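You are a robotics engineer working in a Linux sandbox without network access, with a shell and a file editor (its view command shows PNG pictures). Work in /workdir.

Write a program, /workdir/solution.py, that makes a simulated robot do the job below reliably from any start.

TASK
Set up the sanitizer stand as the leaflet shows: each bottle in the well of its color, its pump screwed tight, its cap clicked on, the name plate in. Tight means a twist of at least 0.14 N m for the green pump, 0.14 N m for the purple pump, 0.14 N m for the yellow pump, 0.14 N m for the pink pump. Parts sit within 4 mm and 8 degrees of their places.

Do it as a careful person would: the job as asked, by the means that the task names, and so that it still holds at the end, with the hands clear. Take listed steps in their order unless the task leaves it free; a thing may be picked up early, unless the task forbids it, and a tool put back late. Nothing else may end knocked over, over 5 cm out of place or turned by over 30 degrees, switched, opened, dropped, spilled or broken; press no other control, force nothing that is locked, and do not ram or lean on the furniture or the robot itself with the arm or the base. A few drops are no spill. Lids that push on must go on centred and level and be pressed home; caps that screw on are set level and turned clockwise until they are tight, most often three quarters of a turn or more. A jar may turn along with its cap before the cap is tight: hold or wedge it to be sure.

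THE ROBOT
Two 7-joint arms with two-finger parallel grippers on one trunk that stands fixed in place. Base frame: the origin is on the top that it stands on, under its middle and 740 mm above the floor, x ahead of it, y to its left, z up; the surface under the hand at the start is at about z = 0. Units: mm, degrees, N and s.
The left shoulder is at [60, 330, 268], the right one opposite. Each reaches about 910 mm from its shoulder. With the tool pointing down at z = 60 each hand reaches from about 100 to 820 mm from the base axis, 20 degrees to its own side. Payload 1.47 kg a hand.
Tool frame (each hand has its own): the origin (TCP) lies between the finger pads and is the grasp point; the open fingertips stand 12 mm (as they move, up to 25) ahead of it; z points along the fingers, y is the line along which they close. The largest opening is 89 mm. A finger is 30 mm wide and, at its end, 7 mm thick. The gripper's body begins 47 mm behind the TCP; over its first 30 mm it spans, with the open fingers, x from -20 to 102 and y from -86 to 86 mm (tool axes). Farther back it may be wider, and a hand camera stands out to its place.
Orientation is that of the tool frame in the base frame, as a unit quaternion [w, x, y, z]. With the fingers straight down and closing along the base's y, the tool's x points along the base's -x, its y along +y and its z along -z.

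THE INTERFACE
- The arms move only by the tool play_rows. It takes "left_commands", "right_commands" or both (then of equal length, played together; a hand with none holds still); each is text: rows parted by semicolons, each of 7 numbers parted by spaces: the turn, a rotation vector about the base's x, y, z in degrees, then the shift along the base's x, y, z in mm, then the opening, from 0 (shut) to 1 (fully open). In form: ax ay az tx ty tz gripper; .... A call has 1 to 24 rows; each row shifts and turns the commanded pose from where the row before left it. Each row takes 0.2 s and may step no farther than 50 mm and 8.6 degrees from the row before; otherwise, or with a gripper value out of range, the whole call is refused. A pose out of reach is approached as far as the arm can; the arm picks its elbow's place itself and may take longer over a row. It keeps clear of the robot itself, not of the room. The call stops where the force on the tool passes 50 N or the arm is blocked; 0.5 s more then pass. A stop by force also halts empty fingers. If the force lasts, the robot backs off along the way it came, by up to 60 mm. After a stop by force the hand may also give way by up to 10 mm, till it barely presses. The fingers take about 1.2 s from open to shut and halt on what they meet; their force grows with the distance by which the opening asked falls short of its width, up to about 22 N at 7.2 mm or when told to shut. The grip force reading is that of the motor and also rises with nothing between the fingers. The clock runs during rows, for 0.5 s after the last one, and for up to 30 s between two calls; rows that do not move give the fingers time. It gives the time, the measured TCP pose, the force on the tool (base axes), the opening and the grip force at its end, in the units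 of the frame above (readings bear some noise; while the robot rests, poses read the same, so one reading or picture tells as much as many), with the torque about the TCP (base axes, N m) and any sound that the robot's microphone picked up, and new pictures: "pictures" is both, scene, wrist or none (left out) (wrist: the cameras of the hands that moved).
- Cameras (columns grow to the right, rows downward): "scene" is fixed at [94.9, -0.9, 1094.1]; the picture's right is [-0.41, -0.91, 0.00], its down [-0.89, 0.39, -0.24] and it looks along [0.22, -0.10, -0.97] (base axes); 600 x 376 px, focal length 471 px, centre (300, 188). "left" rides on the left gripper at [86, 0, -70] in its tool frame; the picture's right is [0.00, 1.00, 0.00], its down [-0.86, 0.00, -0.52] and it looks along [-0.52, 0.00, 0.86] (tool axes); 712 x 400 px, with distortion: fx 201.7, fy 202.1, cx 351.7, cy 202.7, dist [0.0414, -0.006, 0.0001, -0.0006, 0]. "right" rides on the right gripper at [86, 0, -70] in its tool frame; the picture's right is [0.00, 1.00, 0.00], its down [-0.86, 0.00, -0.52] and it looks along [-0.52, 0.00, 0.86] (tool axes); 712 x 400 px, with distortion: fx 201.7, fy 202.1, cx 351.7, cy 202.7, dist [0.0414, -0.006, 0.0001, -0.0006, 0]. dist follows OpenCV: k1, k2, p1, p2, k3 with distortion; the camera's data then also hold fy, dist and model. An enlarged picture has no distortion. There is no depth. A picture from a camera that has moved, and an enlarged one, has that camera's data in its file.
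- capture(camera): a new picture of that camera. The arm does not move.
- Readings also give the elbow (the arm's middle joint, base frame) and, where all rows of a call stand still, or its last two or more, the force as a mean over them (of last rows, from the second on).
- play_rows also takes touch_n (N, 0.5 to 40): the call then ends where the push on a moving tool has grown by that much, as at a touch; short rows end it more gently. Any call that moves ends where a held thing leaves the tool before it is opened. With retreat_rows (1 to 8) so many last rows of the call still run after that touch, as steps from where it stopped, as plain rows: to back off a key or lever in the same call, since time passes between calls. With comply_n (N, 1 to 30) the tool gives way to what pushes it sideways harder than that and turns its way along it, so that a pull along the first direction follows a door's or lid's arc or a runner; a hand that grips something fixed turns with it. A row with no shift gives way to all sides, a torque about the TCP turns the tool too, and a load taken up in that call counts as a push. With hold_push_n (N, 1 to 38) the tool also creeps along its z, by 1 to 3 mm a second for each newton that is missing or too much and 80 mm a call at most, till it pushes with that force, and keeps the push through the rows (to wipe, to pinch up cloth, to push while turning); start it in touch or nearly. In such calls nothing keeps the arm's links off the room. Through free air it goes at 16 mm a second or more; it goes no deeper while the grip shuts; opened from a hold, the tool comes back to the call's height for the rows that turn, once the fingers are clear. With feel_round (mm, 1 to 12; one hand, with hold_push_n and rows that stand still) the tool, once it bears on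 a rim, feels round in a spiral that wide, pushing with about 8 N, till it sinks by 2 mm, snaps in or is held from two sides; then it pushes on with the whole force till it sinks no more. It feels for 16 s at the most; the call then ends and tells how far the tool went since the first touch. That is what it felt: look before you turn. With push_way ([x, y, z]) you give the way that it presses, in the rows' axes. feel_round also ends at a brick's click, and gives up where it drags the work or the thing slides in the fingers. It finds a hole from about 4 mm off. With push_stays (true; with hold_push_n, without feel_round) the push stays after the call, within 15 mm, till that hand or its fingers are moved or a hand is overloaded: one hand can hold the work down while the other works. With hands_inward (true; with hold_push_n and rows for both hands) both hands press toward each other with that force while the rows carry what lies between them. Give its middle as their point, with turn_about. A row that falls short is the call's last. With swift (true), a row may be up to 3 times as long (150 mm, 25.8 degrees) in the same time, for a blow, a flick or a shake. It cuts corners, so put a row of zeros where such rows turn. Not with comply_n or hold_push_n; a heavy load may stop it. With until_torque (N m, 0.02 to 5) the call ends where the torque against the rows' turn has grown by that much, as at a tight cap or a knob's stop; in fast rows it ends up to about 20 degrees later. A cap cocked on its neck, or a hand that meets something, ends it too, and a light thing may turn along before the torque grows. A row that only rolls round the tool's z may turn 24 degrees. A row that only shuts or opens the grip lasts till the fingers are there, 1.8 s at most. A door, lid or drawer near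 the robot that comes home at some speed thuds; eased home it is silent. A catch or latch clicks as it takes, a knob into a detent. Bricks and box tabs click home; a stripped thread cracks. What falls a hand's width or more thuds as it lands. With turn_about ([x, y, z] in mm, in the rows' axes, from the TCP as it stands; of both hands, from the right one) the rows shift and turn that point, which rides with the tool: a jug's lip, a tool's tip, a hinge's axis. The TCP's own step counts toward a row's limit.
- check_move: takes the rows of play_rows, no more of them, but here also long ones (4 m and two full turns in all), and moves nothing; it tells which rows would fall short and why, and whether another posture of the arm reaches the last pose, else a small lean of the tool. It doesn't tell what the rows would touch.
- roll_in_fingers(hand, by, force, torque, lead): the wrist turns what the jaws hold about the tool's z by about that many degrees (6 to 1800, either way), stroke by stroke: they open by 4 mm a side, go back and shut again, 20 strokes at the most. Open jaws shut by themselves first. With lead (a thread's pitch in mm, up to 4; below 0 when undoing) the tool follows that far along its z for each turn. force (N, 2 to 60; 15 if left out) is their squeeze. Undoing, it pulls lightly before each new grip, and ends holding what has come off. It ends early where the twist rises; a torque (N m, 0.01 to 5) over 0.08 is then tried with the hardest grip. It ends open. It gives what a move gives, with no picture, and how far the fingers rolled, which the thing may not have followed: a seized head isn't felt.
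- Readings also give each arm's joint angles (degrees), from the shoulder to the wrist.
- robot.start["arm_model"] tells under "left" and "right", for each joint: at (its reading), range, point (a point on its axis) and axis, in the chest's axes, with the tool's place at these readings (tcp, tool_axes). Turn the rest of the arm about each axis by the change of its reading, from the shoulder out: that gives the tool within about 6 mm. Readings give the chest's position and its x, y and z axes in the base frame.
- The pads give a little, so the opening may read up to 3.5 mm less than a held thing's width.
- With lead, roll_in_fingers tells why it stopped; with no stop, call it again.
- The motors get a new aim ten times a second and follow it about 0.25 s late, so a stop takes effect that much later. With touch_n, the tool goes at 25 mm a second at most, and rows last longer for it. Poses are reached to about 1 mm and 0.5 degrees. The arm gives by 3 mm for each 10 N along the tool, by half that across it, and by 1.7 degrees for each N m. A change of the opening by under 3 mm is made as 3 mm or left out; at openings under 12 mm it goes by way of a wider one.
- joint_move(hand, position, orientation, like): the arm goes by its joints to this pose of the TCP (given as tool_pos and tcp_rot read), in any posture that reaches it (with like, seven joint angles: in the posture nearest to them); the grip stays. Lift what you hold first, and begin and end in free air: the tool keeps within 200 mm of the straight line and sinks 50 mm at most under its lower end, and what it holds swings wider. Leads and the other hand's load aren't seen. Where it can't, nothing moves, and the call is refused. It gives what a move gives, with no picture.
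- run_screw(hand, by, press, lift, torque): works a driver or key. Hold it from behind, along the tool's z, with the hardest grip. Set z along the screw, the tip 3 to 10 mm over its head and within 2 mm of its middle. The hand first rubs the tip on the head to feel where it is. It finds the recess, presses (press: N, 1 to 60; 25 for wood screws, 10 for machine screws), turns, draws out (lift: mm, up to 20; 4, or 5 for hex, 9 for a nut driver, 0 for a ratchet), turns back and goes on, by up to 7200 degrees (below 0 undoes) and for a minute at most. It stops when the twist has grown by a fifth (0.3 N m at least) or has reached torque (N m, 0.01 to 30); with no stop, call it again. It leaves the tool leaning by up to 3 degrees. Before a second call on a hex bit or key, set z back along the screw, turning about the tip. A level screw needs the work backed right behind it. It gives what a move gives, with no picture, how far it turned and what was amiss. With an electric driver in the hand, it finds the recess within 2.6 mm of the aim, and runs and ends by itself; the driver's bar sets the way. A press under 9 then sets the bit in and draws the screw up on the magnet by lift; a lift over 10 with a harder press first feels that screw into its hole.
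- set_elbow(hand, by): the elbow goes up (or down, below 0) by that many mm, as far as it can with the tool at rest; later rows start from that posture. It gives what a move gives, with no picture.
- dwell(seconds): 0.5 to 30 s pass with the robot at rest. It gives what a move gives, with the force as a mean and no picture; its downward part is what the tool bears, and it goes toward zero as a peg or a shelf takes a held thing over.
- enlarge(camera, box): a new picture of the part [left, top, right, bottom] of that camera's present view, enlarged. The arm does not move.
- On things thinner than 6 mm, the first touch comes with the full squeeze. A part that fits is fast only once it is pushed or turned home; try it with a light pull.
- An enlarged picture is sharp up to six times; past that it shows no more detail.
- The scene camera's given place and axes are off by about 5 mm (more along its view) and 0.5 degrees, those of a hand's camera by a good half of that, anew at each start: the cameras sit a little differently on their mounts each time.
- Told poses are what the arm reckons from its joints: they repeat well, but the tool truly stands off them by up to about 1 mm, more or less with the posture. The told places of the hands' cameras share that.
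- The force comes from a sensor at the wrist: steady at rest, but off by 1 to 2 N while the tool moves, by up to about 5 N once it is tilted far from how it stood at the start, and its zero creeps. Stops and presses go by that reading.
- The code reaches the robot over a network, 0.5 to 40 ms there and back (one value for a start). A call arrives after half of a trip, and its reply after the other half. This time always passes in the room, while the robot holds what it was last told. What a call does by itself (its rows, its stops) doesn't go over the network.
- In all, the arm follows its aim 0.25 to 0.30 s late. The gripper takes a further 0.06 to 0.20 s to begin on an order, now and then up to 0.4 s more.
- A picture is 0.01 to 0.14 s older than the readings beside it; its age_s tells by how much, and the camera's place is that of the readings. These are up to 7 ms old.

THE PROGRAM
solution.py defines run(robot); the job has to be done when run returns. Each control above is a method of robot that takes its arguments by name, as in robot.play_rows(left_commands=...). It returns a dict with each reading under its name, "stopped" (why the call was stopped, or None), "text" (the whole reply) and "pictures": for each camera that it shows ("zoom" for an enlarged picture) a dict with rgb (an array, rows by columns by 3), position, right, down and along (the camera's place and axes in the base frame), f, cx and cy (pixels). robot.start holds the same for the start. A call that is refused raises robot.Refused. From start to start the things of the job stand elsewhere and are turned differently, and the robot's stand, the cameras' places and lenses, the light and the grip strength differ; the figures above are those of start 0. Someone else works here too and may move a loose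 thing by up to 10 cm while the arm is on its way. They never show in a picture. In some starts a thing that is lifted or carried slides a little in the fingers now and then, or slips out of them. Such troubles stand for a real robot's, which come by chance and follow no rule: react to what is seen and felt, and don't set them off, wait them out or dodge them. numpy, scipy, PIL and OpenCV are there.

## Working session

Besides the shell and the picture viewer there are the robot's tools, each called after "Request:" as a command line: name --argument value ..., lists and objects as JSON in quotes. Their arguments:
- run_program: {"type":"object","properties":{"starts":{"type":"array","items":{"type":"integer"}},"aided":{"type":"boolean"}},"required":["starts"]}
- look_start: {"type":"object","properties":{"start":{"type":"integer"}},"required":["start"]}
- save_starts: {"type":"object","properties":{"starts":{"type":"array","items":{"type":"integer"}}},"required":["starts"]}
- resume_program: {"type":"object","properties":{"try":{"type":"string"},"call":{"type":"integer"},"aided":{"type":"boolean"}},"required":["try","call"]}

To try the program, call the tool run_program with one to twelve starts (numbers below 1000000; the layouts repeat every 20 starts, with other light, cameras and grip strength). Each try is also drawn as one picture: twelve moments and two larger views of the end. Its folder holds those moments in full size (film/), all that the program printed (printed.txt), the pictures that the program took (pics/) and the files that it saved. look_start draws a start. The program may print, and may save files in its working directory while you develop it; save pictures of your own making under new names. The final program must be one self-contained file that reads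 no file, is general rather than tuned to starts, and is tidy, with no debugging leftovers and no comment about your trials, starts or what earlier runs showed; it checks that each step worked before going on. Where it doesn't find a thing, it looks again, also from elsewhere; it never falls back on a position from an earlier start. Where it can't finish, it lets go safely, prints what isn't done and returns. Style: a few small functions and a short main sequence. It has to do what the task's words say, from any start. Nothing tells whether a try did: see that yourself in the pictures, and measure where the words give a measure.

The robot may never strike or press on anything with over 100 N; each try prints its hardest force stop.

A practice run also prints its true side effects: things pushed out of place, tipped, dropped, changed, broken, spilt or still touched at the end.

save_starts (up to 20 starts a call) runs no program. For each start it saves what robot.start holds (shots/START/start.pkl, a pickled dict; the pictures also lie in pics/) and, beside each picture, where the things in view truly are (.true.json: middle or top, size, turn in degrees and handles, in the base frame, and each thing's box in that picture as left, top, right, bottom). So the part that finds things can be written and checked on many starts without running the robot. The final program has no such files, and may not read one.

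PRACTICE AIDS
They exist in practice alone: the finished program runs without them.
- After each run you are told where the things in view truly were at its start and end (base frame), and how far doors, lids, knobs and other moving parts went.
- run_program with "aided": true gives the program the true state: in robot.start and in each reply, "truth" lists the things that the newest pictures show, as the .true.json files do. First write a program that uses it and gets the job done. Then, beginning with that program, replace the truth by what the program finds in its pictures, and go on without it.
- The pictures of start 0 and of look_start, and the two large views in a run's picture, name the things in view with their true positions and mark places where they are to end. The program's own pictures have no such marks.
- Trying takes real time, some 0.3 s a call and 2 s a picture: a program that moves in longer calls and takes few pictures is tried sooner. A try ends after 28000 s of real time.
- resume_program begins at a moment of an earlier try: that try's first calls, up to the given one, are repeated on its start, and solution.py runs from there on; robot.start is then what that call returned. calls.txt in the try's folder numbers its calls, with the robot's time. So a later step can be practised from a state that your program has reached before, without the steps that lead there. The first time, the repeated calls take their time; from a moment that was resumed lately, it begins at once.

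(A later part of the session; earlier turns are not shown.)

View /workdir/v/m.png

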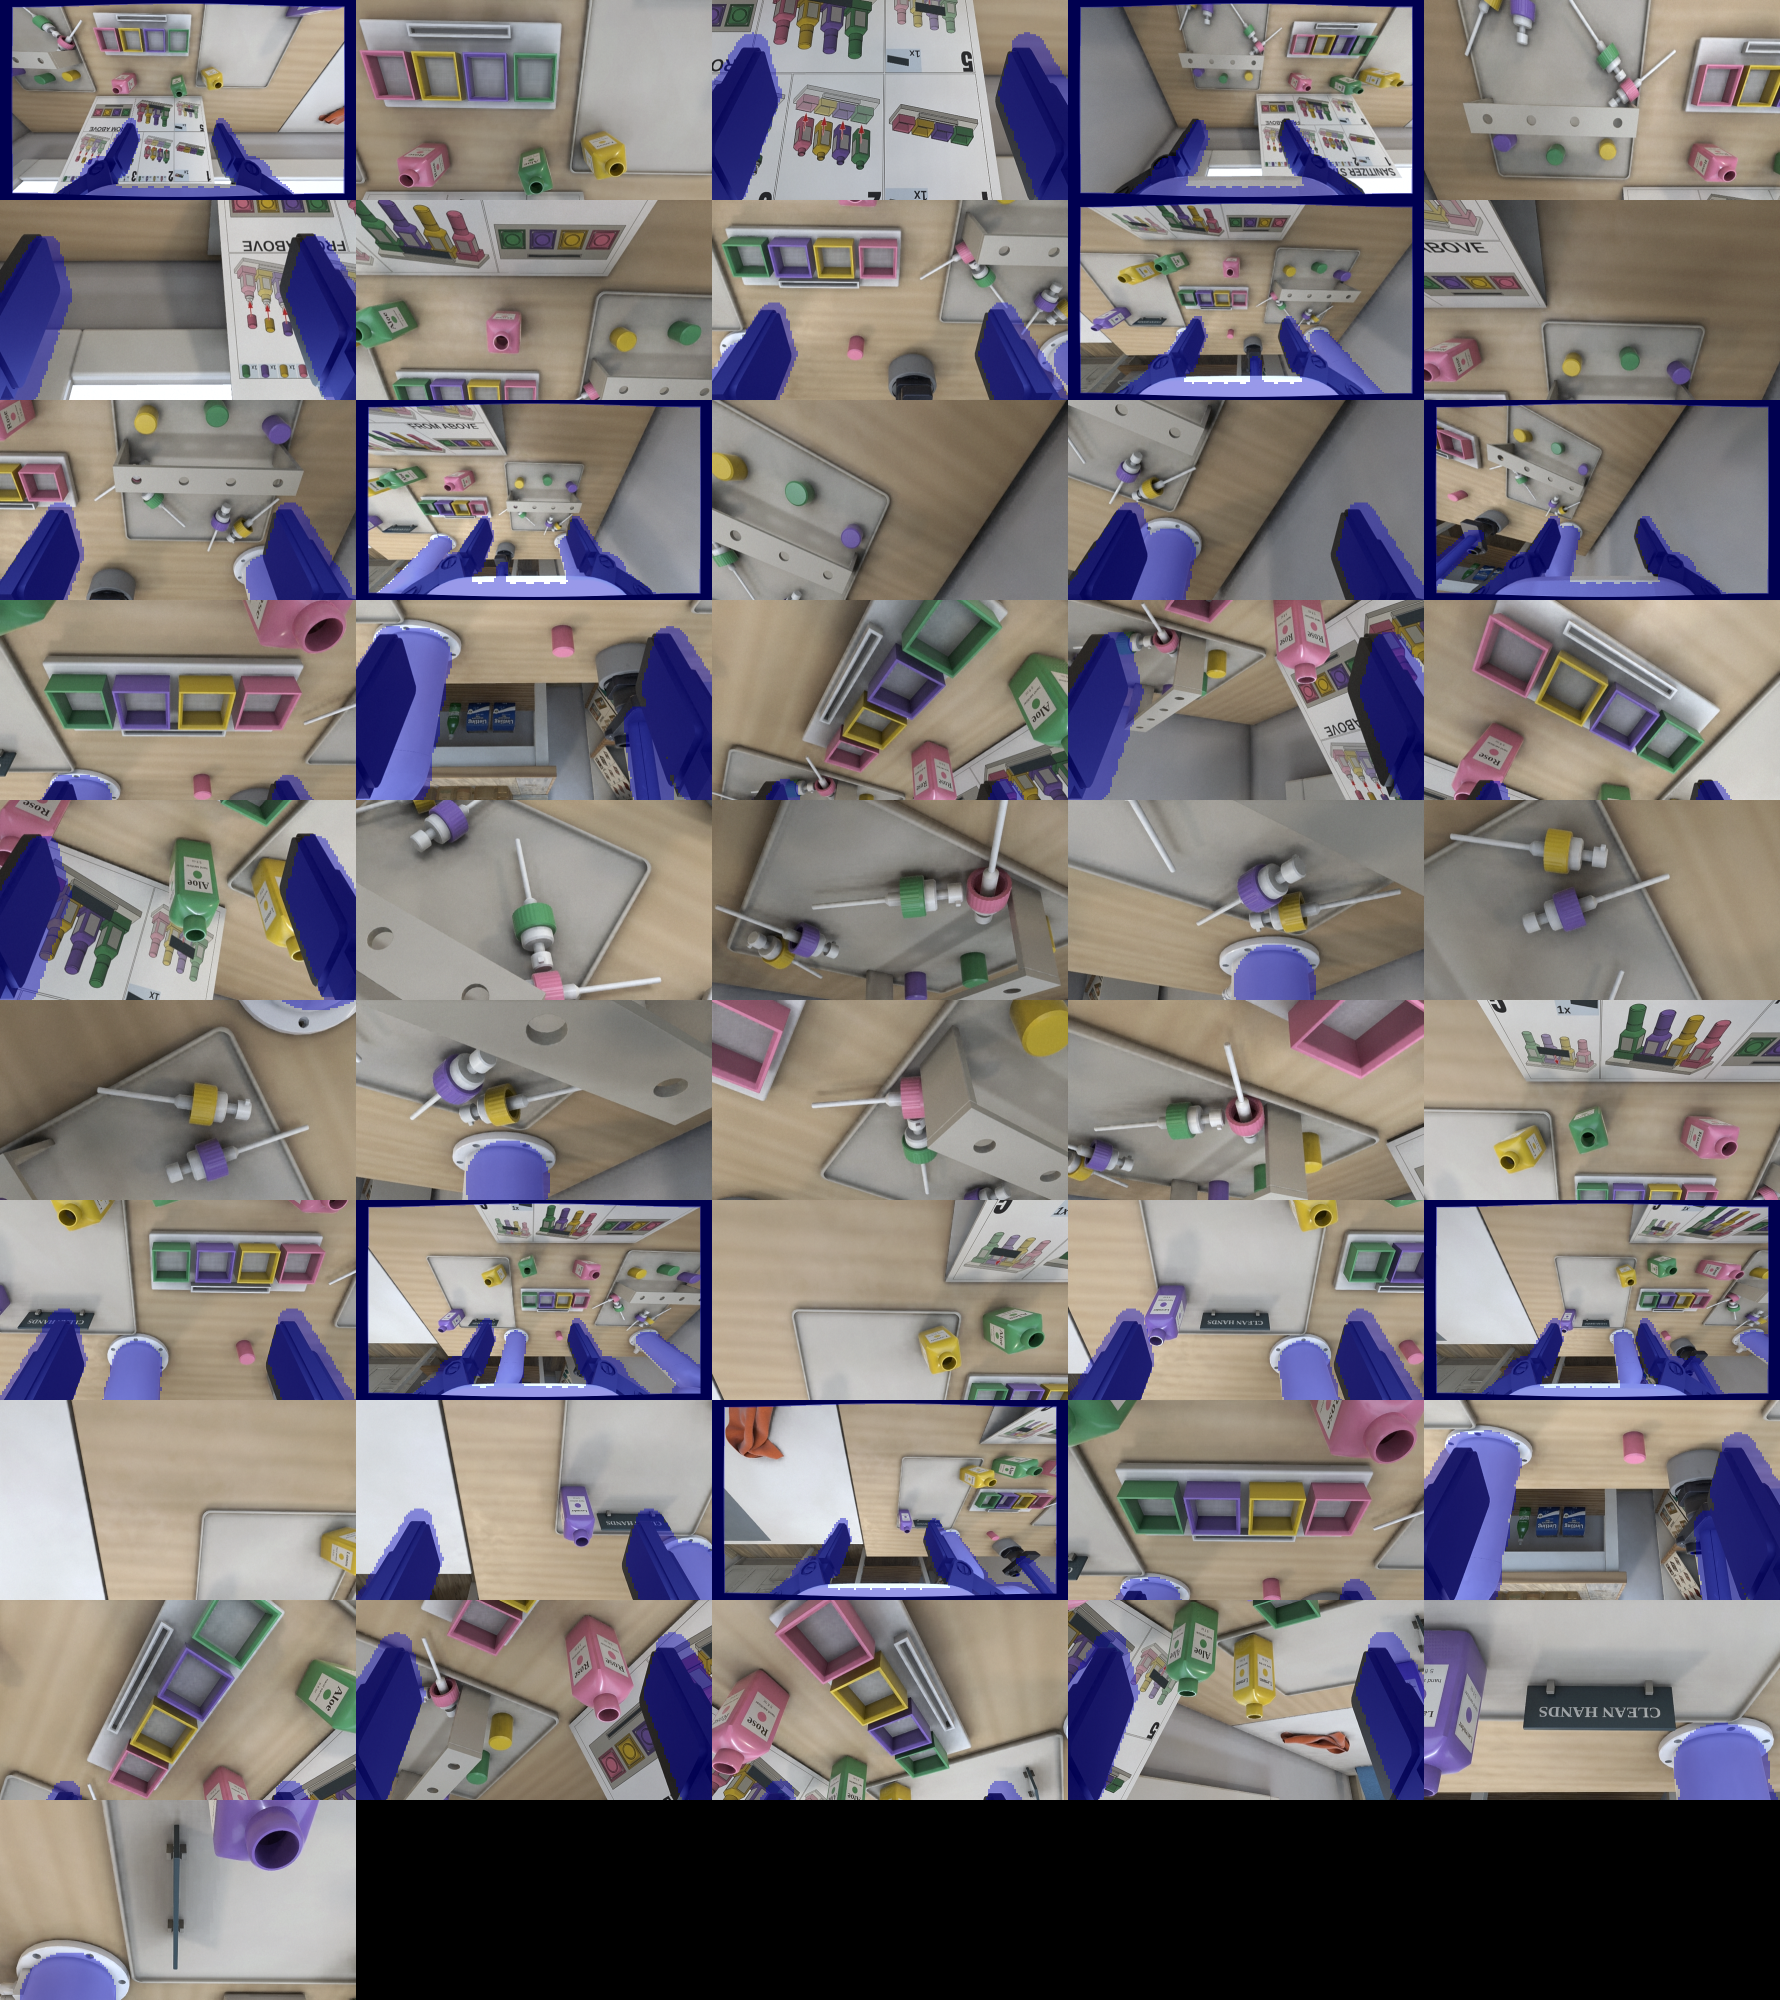

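Request:
run_program --starts '[0,2,4,5,8,13,14,17,19,9]' --aided true

```text
start 0: the program ran to its end; ended at 82 s after 72 calls; force stops 0; side effects: none; picture: runs/011_start0/film.png
truly, at the start (base frame, mm): sanitizer stand middle [322.0, -69.0, 21.0], turned -86.0 degrees; aloe bottle middle [375.0, 178.0, 57.0], turned -114.0 degrees; lavender bottle middle [461.0, 26.0, 53.0], turned -136.0 degrees; lemon bottle middle [399.0, 261.0, 57.0], turned -147.0 degrees; rose bottle middle [150.0, -152.0, 53.0], turned -12.0 degrees; name plate middle [233.0, 290.0, 26.0], turned -99.0 degrees; green pump middle [466.0, -271.0, 20.0], turned -127.0 degrees; green dust cap middle [311.0, -548.0, 18.0], turned 122.0 degrees; purple pump middle [441.0, -195.0, 15.0], turned 99.0 degrees; purple dust cap middle [473.0, -427.0, 22.0], turned -74.0 degrees; yellow pump middle [331.0, -314.0, 49.0], turned -45.0 degrees; yellow dust cap middle [203.0, -40.0, 18.0], turned 34.0 degrees; pink pump middle [472.0, -239.0, 20.0], turned -100.0 degrees; pink dust cap middle [495.0, -333.0, 22.0], turned -112.0 degrees; sanitizer leaflet middle [635.0, -78.0, 133.0], turned -90.0 degrees; parts tray middle [363.0, -360.0, 44.0], turned -90.0 degrees
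truly, at the end (base frame, mm): sanitizer stand middle [322.0, -69.0, 21.0], turned -86.0 degrees; aloe bottle middle [375.0, 178.0, 57.0], turned -114.0 degrees; lavender bottle middle [461.0, 26.0, 53.0], turned -136.0 degrees; lemon bottle middle [399.0, 261.0, 57.0], turned -147.0 degrees; rose bottle middle [150.0, -152.0, 53.0], turned -12.0 degrees; name plate middle [233.0, 290.0, 26.0], turned -99.0 degrees; green pump middle [466.0, -271.0, 20.0], turned -127.0 degrees; green dust cap middle [311.0, -548.0, 18.0], turned 122.0 degrees; purple pump middle [441.0, -195.0, 15.0], turned 99.0 degrees; purple dust cap middle [473.0, -427.0, 22.0], turned -74.0 degrees; yellow pump middle [331.0, -314.0, 49.0], turned -45.0 degrees; yellow dust cap middle [203.0, -40.0, 18.0], turned 34.0 degrees; pink pump middle [472.0, -239.0, 20.0], turned -100.0 degrees; pink dust cap middle [495.0, -333.0, 22.0], turned -112.0 degrees; parts tray middle [342.0, 273.0, 8.0], turned -99.0 degrees; parts tray middle [363.0, -360.0, 44.0], turned -90.0 degrees

start 2: the program ran to its end; ended at 73 s after 71 calls; force stops 0; side effects: none; picture: runs/011_start2/film.png
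truly, at the start (base frame, mm): sanitizer stand middle [315.0, 112.0, 21.0], turned -89.0 degrees; aloe bottle middle [444.0, 119.0, 53.0], turned 171.0 degrees; lavender bottle middle [290.0, 504.0, 57.0], turned -149.0 degrees; lemon bottle middle [440.0, 426.0, 57.0], turned 68.0 degrees; rose bottle middle [154.0, 263.0, 53.0], turned 69.0 degrees; name plate middle [226.0, 417.0, 26.0], turned -92.0 degrees; green pump middle [437.0, -103.0, 18.0], turned 106.0 degrees; green dust cap middle [322.0, -424.0, 18.0], turned -117.0 degrees; purple pump middle [449.0, -192.0, 18.0], turned 45.0 degrees; purple dust cap middle [133.0, -134.0, 18.0], turned -91.0 degrees; yellow pump middle [453.0, -303.0, 18.0], turned -140.0 degrees; yellow dust cap middle [126.0, -235.0, 18.0], turned 24.0 degrees; pink pump middle [400.0, 1.0, 26.0], turned -80.0 degrees; pink dust cap middle [486.0, 2.0, 18.0], turned -6.0 degrees; parts tray middle [363.0, -210.0, 44.0], turned -90.0 degrees; parts tray middle [336.0, 413.0, 8.0], turned -92.0 degrees
truly, at the end (base frame, mm): sanitizer stand middle [315.0, 112.0, 21.0], turned -89.0 degrees; aloe bottle middle [444.0, 119.0, 53.0], turned 171.0 degrees; lavender bottle middle [290.0, 504.0, 57.0], turned -149.0 degrees; lemon bottle middle [440.0, 426.0, 57.0], turned 68.0 degrees; rose bottle middle [154.0, 263.0, 53.0], turned 69.0 degrees; name plate middle [226.0, 417.0, 26.0], turned -92.0 degrees; green pump middle [437.0, -103.0, 18.0], turned 106.0 degrees; green dust cap middle [322.0, -424.0, 18.0], turned -117.0 degrees; purple pump middle [449.0, -192.0, 18.0], turned 45.0 degrees; purple dust cap middle [133.0, -134.0, 18.0], turned -91.0 degrees; yellow pump middle [453.0, -303.0, 18.0], turned -140.0 degrees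; yellow dust cap middle [126.0, -235.0, 18.0], turned 24.0 degrees; pink pump middle [400.0, 1.0, 26.0], turned -80.0 degrees; pink dust cap middle [486.0, 2.0, 18.0], turned -6.0 degrees; parts tray middle [336.0, 413.0, 8.0], turned -92.0 degrees; parts tray middle [363.0, -210.0, 44.0], turned -90.0 degrees

start 4: the program ran to its end; ended at 87 s after 72 calls; force stops 0; side effects: none; picture: runs/011_start4/film.png
truly, at the start (base frame, mm): sanitizer stand middle [309.0, 96.0, 21.0], turned -99.0 degrees; aloe bottle middle [436.0, 77.0, 53.0], turned -26.0 degrees; lavender bottle middle [490.0, 399.0, 57.0], turned 126.0 degrees; lemon bottle middle [352.0, 442.0, 57.0], turned -36.0 degrees; rose bottle middle [137.0, 83.0, 53.0], turned 99.0 degrees; name plate middle [253.0, 400.0, 26.0], turned -90.0 degrees; green pump middle [283.0, -165.0, 28.0], turned 42.0 degrees; green dust cap middle [211.0, -125.0, 22.0], turned -42.0 degrees; purple pump middle [454.0, -295.0, 20.0], turned 111.0 degrees; purple dust cap middle [154.0, -194.0, 18.0], turned -5.0 degrees; yellow pump middle [458.0, -448.0, 15.0], turned -176.0 degrees; yellow dust cap middle [488.0, 7.0, 18.0], turned -51.0 degrees; pink pump middle [265.0, -29.0, 18.0], turned -1.0 degrees; pink dust cap middle [416.0, -231.0, 22.0], turned -35.0 degrees; parts tray middle [363.0, 400.0, 8.0], turned -90.0 degrees; sanitizer leaflet middle [633.0, 95.0, 133.0], turned -90.0 degrees
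truly, at the end (base frame, mm): sanitizer stand middle [309.0, 96.0, 21.0], turned -99.0 degrees; aloe bottle middle [436.0, 77.0, 53.0], turned -26.0 degrees; lavender bottle middle [490.0, 399.0, 57.0], turned 126.0 degrees; lemon bottle middle [352.0, 442.0, 57.0], turned -36.0 degrees; rose bottle middle [137.0, 83.0, 53.0], turned 99.0 degrees; name plate middle [253.0, 400.0, 26.0], turned -90.0 degrees; green pump middle [283.0, -165.0, 28.0], turned 42.0 degrees; green dust cap middle [211.0, -125.0, 22.0], turned -42.0 degrees; purple pump middle [454.0, -295.0, 20.0], turned 111.0 degrees; purple dust cap middle [154.0, -194.0, 18.0], turned -5.0 degrees; yellow pump middle [458.0, -448.0, 15.0], turned -176.0 degrees; yellow dust cap middle [488.0, 7.0, 18.0], turned -51.0 degrees; pink pump middle [265.0, -29.0, 18.0], turned -1.0 degrees; pink dust cap middle [416.0, -231.0, 22.0], turned -35.0 degrees; parts tray middle [363.0, 400.0, 8.0], turned -90.0 degrees; parts tray middle [330.0, -223.0, 44.0], turned -95.0 degrees

start 5: the program ran to its end; ended at 86 s after 73 calls; force stops 0; side effects: none; picture: runs/011_start5/film.png
truly, at the start (base frame, mm): sanitizer stand middle [265.0, 64.0, 21.0], turned -88.0 degrees; aloe bottle middle [427.0, 119.0, 53.0], turned -114.0 degrees; lavender bottle middle [85.0, 133.0, 53.0], turned -53.0 degrees; lemon bottle middle [415.0, 443.0, 57.0], turned -139.0 degrees; rose bottle middle [263.0, 286.0, 57.0], turned 19.0 degrees; name plate middle [182.0, 382.0, 26.0], turned -96.0 degrees; green pump middle [217.0, -303.0, 20.0], turned 21.0 degrees; green dust cap middle [400.0, -289.0, 22.0], turned 178.0 degrees; purple pump middle [219.0, -289.0, 23.0], turned 98.0 degrees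; purple dust cap middle [177.0, -213.0, 22.0], turned -165.0 degrees; yellow pump middle [367.0, -391.0, 28.0], turned -150.0 degrees; yellow dust cap middle [86.0, -225.0, 18.0], turned 24.0 degrees; pink pump middle [420.0, -210.0, 18.0], turned 124.0 degrees; pink dust cap middle [301.0, -349.0, 22.0], turned -58.0 degrees; sanitizer leaflet middle [583.0, 45.0, 133.0], turned -90.0 degrees; parts tray middle [313.0, -260.0, 44.0], turned -90.0 degrees
truly, at the end (base frame, mm): sanitizer stand middle [265.0, 64.0, 21.0], turned -88.0 degrees; aloe bottle middle [427.0, 119.0, 53.0], turned -114.0 degrees; lavender bottle middle [85.0, 133.0, 53.0], turned -53.0 degrees; lemon bottle middle [415.0, 443.0, 57.0], turned -139.0 degrees; rose bottle middle [263.0, 286.0, 57.0], turned 19.0 degrees; name plate middle [182.0, 382.0, 26.0], turned -96.0 degrees; green pump middle [217.0, -303.0, 20.0], turned 21.0 degrees; green dust cap middle [400.0, -289.0, 22.0], turned 178.0 degrees; purple pump middle [219.0, -289.0, 23.0], turned 98.0 degrees; purple dust cap middle [177.0, -213.0, 22.0], turned -165.0 degrees; yellow pump middle [367.0, -391.0, 28.0], turned -150.0 degrees; yellow dust cap middle [86.0, -225.0, 18.0], turned 24.0 degrees; pink pump middle [420.0, -210.0, 18.0], turned 124.0 degrees; pink dust cap middle [301.0, -349.0, 22.0], turned -58.0 degrees; parts tray middle [292.0, 371.0, 8.0], turned -96.0 degrees; parts tray middle [313.0, -260.0, 44.0], turned -90.0 degrees

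start 8: the program ran to its end; ended at 65 s after 61 calls; force stops 0; side effects: none; picture: runs/011_start8/film.png
truly, at the start (base frame, mm): sanitizer stand middle [338.0, 95.0, 21.0], turned -90.0 degrees; aloe bottle middle [175.0, 190.0, 53.0], turned -119.0 degrees; lavender bottle middle [335.0, 355.0, 57.0], turned -111.0 degrees; lemon bottle middle [438.0, 190.0, 53.0], turned -139.0 degrees; rose bottle middle [471.0, 375.0, 57.0], turned -133.0 degrees; name plate middle [232.0, 406.0, 26.0], turned -86.0 degrees; green pump middle [280.0, -181.0, 18.0], turned -165.0 degrees; green dust cap middle [206.0, 99.0, 18.0], turned 100.0 degrees; purple pump middle [434.0, -361.0, 51.0], turned -123.0 degrees; purple dust cap middle [476.0, -193.0, 22.0], turned -140.0 degrees; yellow pump middle [470.0, -290.0, 18.0], turned -175.0 degrees; yellow dust cap middle [276.0, -380.0, 18.0], turned 180.0 degrees; pink pump middle [494.0, 6.0, 24.0], turned 93.0 degrees; pink dust cap middle [278.0, -303.0, 22.0], turned 113.0 degrees; parts tray middle [363.0, -210.0, 44.0], turned -90.0 degrees; sanitizer leaflet middle [633.0, 95.0, 133.0], turned -90.0 degrees
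truly, at the end (base frame, mm): sanitizer stand middle [338.0, 95.0, 21.0], turned -90.0 degrees; aloe bottle middle [175.0, 190.0, 53.0], turned -119.0 degrees; lavender bottle middle [335.0, 355.0, 57.0], turned -111.0 degrees; lemon bottle middle [438.0, 190.0, 53.0], turned -139.0 degrees; rose bottle middle [471.0, 375.0, 57.0], turned -133.0 degrees; name plate middle [232.0, 406.0, 26.0], turned -86.0 degrees; green pump middle [280.0, -181.0, 18.0], turned -165.0 degrees; green dust cap middle [206.0, 99.0, 18.0], turned 100.0 degrees; purple pump middle [434.0, -361.0, 51.0], turned -123.0 degrees; purple dust cap middle [476.0, -193.0, 22.0], turned -140.0 degrees; yellow pump middle [470.0, -290.0, 18.0], turned -175.0 degrees; yellow dust cap middle [276.0, -380.0, 18.0], turned 180.0 degrees; pink pump middle [494.0, 6.0, 24.0], turned 93.0 degrees; pink dust cap middle [278.0, -303.0, 22.0], turned 113.0 degrees; parts tray middle [342.0, 414.0, 8.0], turned -86.0 degrees; sanitizer leaflet middle [633.0, 95.0, 133.0], turned -90.0 degrees

start 13: the program ran to its end; ended at 81 s after 73 calls; force stops 0; side effects: none; picture: runs/011_start13/film.png
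truly, at the start (base frame, mm): sanitizer stand middle [330.0, 52.0, 21.0], turned -86.0 degrees; aloe bottle middle [411.0, 360.0, 57.0], turned 95.0 degrees; lavender bottle middle [334.0, 273.0, 57.0], turned -61.0 degrees; lemon bottle middle [430.0, 435.0, 57.0], turned 19.0 degrees; rose bottle middle [202.0, 137.0, 53.0], turned 21.0 degrees; name plate middle [230.0, 339.0, 26.0], turned -87.0 degrees; green pump middle [334.0, -288.0, 53.0], turned 125.0 degrees; green dust cap middle [450.0, 112.0, 18.0], turned -84.0 degrees; purple pump middle [500.0, -505.0, 16.0], turned 128.0 degrees; purple dust cap middle [242.0, -342.0, 22.0], turned 31.0 degrees; yellow pump middle [296.0, -227.0, 18.0], turned -155.0 degrees; yellow dust cap middle [467.0, -19.0, 18.0], turned 151.0 degrees; pink pump middle [463.0, -222.0, 18.0], turned 135.0 degrees; pink dust cap middle [195.0, -62.0, 18.0], turned -91.0 degrees; parts tray middle [349.0, -249.0, 44.0], turned -84.0 degrees; sanitizer leaflet middle [633.0, 45.0, 133.0], turned -90.0 degrees
truly, at the end (base frame, mm): sanitizer stand middle [330.0, 52.0, 21.0], turned -86.0 degrees; aloe bottle middle [411.0, 360.0, 57.0], turned 95.0 degrees; lavender bottle middle [334.0, 273.0, 57.0], turned -61.0 degrees; lemon bottle middle [430.0, 435.0, 57.0], turned 19.0 degrees; rose bottle middle [202.0, 137.0, 53.0], turned 21.0 degrees; name plate middle [230.0, 339.0, 26.0], turned -87.0 degrees; green pump middle [334.0, -288.0, 53.0], turned 125.0 degrees; green dust cap middle [450.0, 112.0, 18.0], turned -84.0 degrees; purple pump middle [500.0, -505.0, 16.0], turned 128.0 degrees; purple dust cap middle [242.0, -342.0, 22.0], turned 31.0 degrees; yellow pump middle [296.0, -227.0, 18.0], turned -155.0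 degrees; yellow dust cap middle [467.0, -19.0, 18.0], turned 151.0 degrees; pink pump middle [463.0, -222.0, 18.0], turned 135.0 degrees; pink dust cap middle [195.0, -62.0, 18.0], turned -91.0 degrees; parts tray middle [340.0, 344.0, 8.0], turned -87.0 degrees; sanitizer leaflet middle [633.0, 45.0, 133.0], turned -90.0 degrees

start 14: the program ran to its end; ended at 80 s after 73 calls; force stops 0; side effects: none; picture: runs/011_start14/film.png
truly, at the start (base frame, mm): sanitizer stand middle [334.0, 54.0, 21.0], turned -91.0 degrees; aloe bottle middle [331.0, 284.0, 57.0], turned -43.0 degrees; lavender bottle middle [335.0, 451.0, 57.0], turned -14.0 degrees; lemon bottle middle [488.0, 349.0, 57.0], turned -100.0 degrees; rose bottle middle [192.0, 156.0, 53.0], turned -173.0 degrees; name plate middle [248.0, 351.0, 26.0], turned -89.0 degrees; green pump middle [301.0, -294.0, 20.0], turned 0.0 degrees; green dust cap middle [483.0, 8.0, 18.0], turned -28.0 degrees; purple pump middle [246.0, -192.0, 19.0], turned -141.0 degrees; purple dust cap middle [480.0, -256.0, 22.0], turned -17.0 degrees; yellow pump middle [425.0, -181.0, 18.0], turned 131.0 degrees; yellow dust cap middle [479.0, 79.0, 18.0], turned 146.0 degrees; pink pump middle [327.0, -285.0, 18.0], turned 18.0 degrees; pink dust cap middle [202.0, 29.0, 18.0], turned 61.0 degrees; parts tray middle [363.0, -260.0, 44.0], turned -90.0 degrees; sanitizer leaflet middle [633.0, 45.0, 133.0], turned -90.0 degrees
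truly, at the end (base frame, mm): sanitizer stand middle [334.0, 54.0, 21.0], turned -91.0 degrees; aloe bottle middle [331.0, 284.0, 57.0], turned -43.0 degrees; lavender bottle middle [335.0, 451.0, 57.0], turned -14.0 degrees; lemon bottle middle [488.0, 349.0, 57.0], turned -100.0 degrees; rose bottle middle [192.0, 156.0, 53.0], turned -173.0 degrees; name plate middle [248.0, 351.0, 26.0], turned -89.0 degrees; green pump middle [301.0, -294.0, 20.0], turned 0.0 degrees; green dust cap middle [483.0, 8.0, 18.0], turned -28.0 degrees; purple pump middle [246.0, -192.0, 19.0], turned -141.0 degrees; yellow dust cap middle [479.0, 79.0, 18.0], turned 146.0 degrees; pink pump middle [327.0, -285.0, 18.0], turned 18.0 degrees; pink dust cap middle [202.0, 29.0, 18.0], turned 61.0 degrees; parts tray middle [358.0, 353.0, 8.0], turned -89.0 degrees; parts tray middle [363.0, -260.0, 44.0], turned -90.0 degrees

start 17: the program ran to its end; ended at 83 s after 72 calls; force stops 0; side effects: none; picture: runs/011_start17/film.png
truly, at the start (base frame, mm): sanitizer stand middle [304.0, -57.0, 21.0], turned -92.0 degrees; aloe bottle middle [81.0, 226.0, 53.0], turned 142.0 degrees; lavender bottle middle [418.0, 57.0, 53.0], turned -136.0 degrees; lemon bottle middle [407.0, 351.0, 57.0], turned -132.0 degrees; rose bottle middle [439.0, -43.0, 53.0], turned 142.0 degrees; name plate middle [203.0, 250.0, 26.0], turned -90.0 degrees; green pump middle [429.0, -264.0, 20.0], turned -136.0 degrees; green dust cap middle [194.0, -366.0, 22.0], turned 1.0 degrees; purple pump middle [496.0, -86.0, 47.0], turned -158.0 degrees; purple dust cap middle [415.0, -370.0, 22.0], turned 155.0 degrees; yellow pump middle [328.0, -489.0, 73.0], turned -113.0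 degrees; yellow dust cap middle [298.0, -573.0, 18.0], turned -45.0 degrees; pink pump middle [244.0, -55.0, 42.0], turned 88.0 degrees; pink dust cap middle [274.0, -305.0, 22.0], turned -107.0 degrees; sanitizer leaflet middle [583.0, -55.0, 133.0], turned -90.0 degrees; parts tray middle [292.0, -362.0, 44.0], turned -89.0 degrees
truly, at the end (base frame, mm): sanitizer stand middle [304.0, -57.0, 21.0], turned -92.0 degrees; aloe bottle middle [81.0, 226.0, 53.0], turned 142.0 degrees; lavender bottle middle [418.0, 57.0, 53.0], turned -136.0 degrees; lemon bottle middle [407.0, 351.0, 57.0], turned -132.0 degrees; rose bottle middle [439.0, -43.0, 53.0], turned 142.0 degrees; name plate middle [203.0, 250.0, 26.0], turned -90.0 degrees; green pump middle [429.0, -264.0, 20.0], turned -136.0 degrees; green dust cap middle [194.0, -366.0, 22.0], turned 1.0 degrees; purple pump middle [496.0, -86.0, 47.0], turned -158.0 degrees; purple dust cap middle [415.0, -370.0, 22.0], turned 155.0 degrees; yellow pump middle [328.0, -489.0, 73.0], turned -113.0 degrees; yellow dust cap middle [298.0, -573.0, 18.0], turned -45.0 degrees; pink pump middle [244.0, -55.0, 42.0], turned 88.0 degrees; pink dust cap middle [274.0, -305.0, 22.0], turned -107.0 degrees; parts tray middle [313.0, 250.0, 8.0], turned -90.0 degrees; parts tray middle [292.0, -362.0, 44.0], turned -89.0 degrees

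start 19: the program ran to its end; ended at 89 s after 73 calls; force stops 0; side effects: none; picture: runs/011_start19/film.png
truly, at the start (base frame, mm): sanitizer stand middle [338.0, -5.0, 21.0], turned -90.0 degrees; aloe bottle middle [337.0, 361.0, 57.0], turned 75.0 degrees; lavender bottle middle [187.0, 17.0, 53.0], turned 51.0 degrees; lemon bottle middle [457.0, 30.0, 53.0], turned -130.0 degrees; rose bottle middle [121.0, 214.0, 53.0], turned 41.0 degrees; name plate middle [253.0, 300.0, 26.0], turned -90.0 degrees; green pump middle [335.0, -284.0, 20.0], turned 106.0 degrees; green dust cap middle [123.0, -174.0, 18.0], turned -102.0 degrees; purple pump middle [506.0, -315.0, 18.0], turned -10.0 degrees; purple dust cap middle [465.0, -111.0, 18.0], turned -92.0 degrees; yellow pump middle [208.0, -101.0, 24.0], turned 25.0 degrees; yellow dust cap middle [459.0, -214.0, 22.0], turned 110.0 degrees; pink pump middle [458.0, -441.0, 28.0], turned -12.0 degrees; pink dust cap middle [218.0, -63.0, 18.0], turned 152.0 degrees; sanitizer leaflet middle [633.0, -5.0, 133.0], turned -90.0 degrees; parts tray middle [363.0, -310.0, 44.0], turned -90.0 degrees
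truly, at the end (base frame, mm): sanitizer stand middle [338.0, -5.0, 21.0], turned -90.0 degrees; aloe bottle middle [337.0, 361.0, 57.0], turned 75.0 degrees; lavender bottle middle [187.0, 17.0, 53.0], turned 51.0 degrees; lemon bottle middle [457.0, 30.0, 53.0], turned -130.0 degrees; rose bottle middle [121.0, 214.0, 53.0], turned 41.0 degrees; name plate middle [253.0, 300.0, 26.0], turned -90.0 degrees; green pump middle [335.0, -284.0, 20.0], turned 106.0 degrees; green dust cap middle [123.0, -174.0, 18.0], turned -102.0 degrees; purple pump middle [506.0, -315.0, 18.0], turned -10.0 degrees; purple dust cap middle [465.0, -111.0, 18.0], turned -92.0 degrees; yellow pump middle [208.0, -101.0, 24.0], turned 25.0 degrees; yellow dust cap middle [459.0, -214.0, 22.0], turned 110.0 degrees; pink pump middle [458.0, -441.0, 28.0], turned -12.0 degrees; pink dust cap middle [218.0, -63.0, 18.0], turned 152.0 degrees; parts tray middle [363.0, 300.0, 8.0], turned -90.0 degrees; parts tray middle [363.0, -310.0, 44.0], turned -90.0 degrees

start 9: the program ran to its end; ended at 96 s after 74 calls; force stops 0; side effects: none; picture: runs/011_start9/film.png
truly, at the start (base frame, mm): sanitizer stand middle [332.0, -192.0, 21.0], turned -96.0 degrees; aloe bottle middle [155.0, -96.0, 53.0], turned 95.0 degrees; lavender bottle middle [294.0, 87.0, 57.0], turned 99.0 degrees; lemon bottle middle [454.0, 104.0, 57.0], turned -115.0 degrees; rose bottle middle [447.0, -209.0, 53.0], turned 86.0 degrees; name plate middle [253.0, 100.0, 26.0], turned -90.0 degrees; green pump middle [343.0, -715.0, 16.0], turned -106.0 degrees; green dust cap middle [142.0, -406.0, 18.0], turned 39.0 degrees; purple pump middle [185.0, -615.0, 18.0], turned 62.0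 degrees; purple dust cap middle [449.0, -494.0, 22.0], turned 59.0 degrees; yellow pump middle [356.0, -454.0, 18.0], turned -66.0 degrees; yellow dust cap middle [226.0, -345.0, 18.0], turned 159.0 degrees; pink pump middle [491.0, -585.0, 18.0], turned -114.0 degrees; pink dust cap middle [232.0, -131.0, 18.0], turned 173.0 degrees; parts tray middle [363.0, 100.0, 8.0], turned -90.0 degrees; sanitizer leaflet middle [633.0, -205.0, 133.0], turned -90.0 degrees
truly, at the end (base frame, mm): sanitizer stand middle [332.0, -192.0, 21.0], turned -96.0 degrees; aloe bottle middle [155.0, -96.0, 53.0], turned 95.0 degrees; lavender bottle middle [294.0, 87.0, 57.0], turned 99.0 degrees; lemon bottle middle [454.0, 104.0, 57.0], turned -115.0 degrees; rose bottle middle [447.0, -209.0, 53.0], turned 86.0 degrees; name plate middle [253.0, 100.0, 26.0], turned -90.0 degrees; green pump middle [343.0, -715.0, 16.0], turned -106.0 degrees; green dust cap middle [142.0, -406.0, 18.0], turned 39.0 degrees; purple pump middle [185.0, -615.0, 18.0], turned 62.0 degrees; purple dust cap middle [449.0, -494.0, 22.0], turned 59.0 degrees; yellow pump middle [356.0, -454.0, 18.0], turned -66.0 degrees; yellow dust cap middle [226.0, -345.0, 18.0], turned 159.0 degrees; pink pump middle [491.0, -585.0, 18.0], turned -114.0 degrees; pink dust cap middle [232.0, -131.0, 18.0], turned 173.0 degrees; parts tray middle [363.0, 100.0, 8.0], turned -90.0 degrees; parts tray middle [346.0, -530.0, 44.0], turned -91.0 degrees
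```

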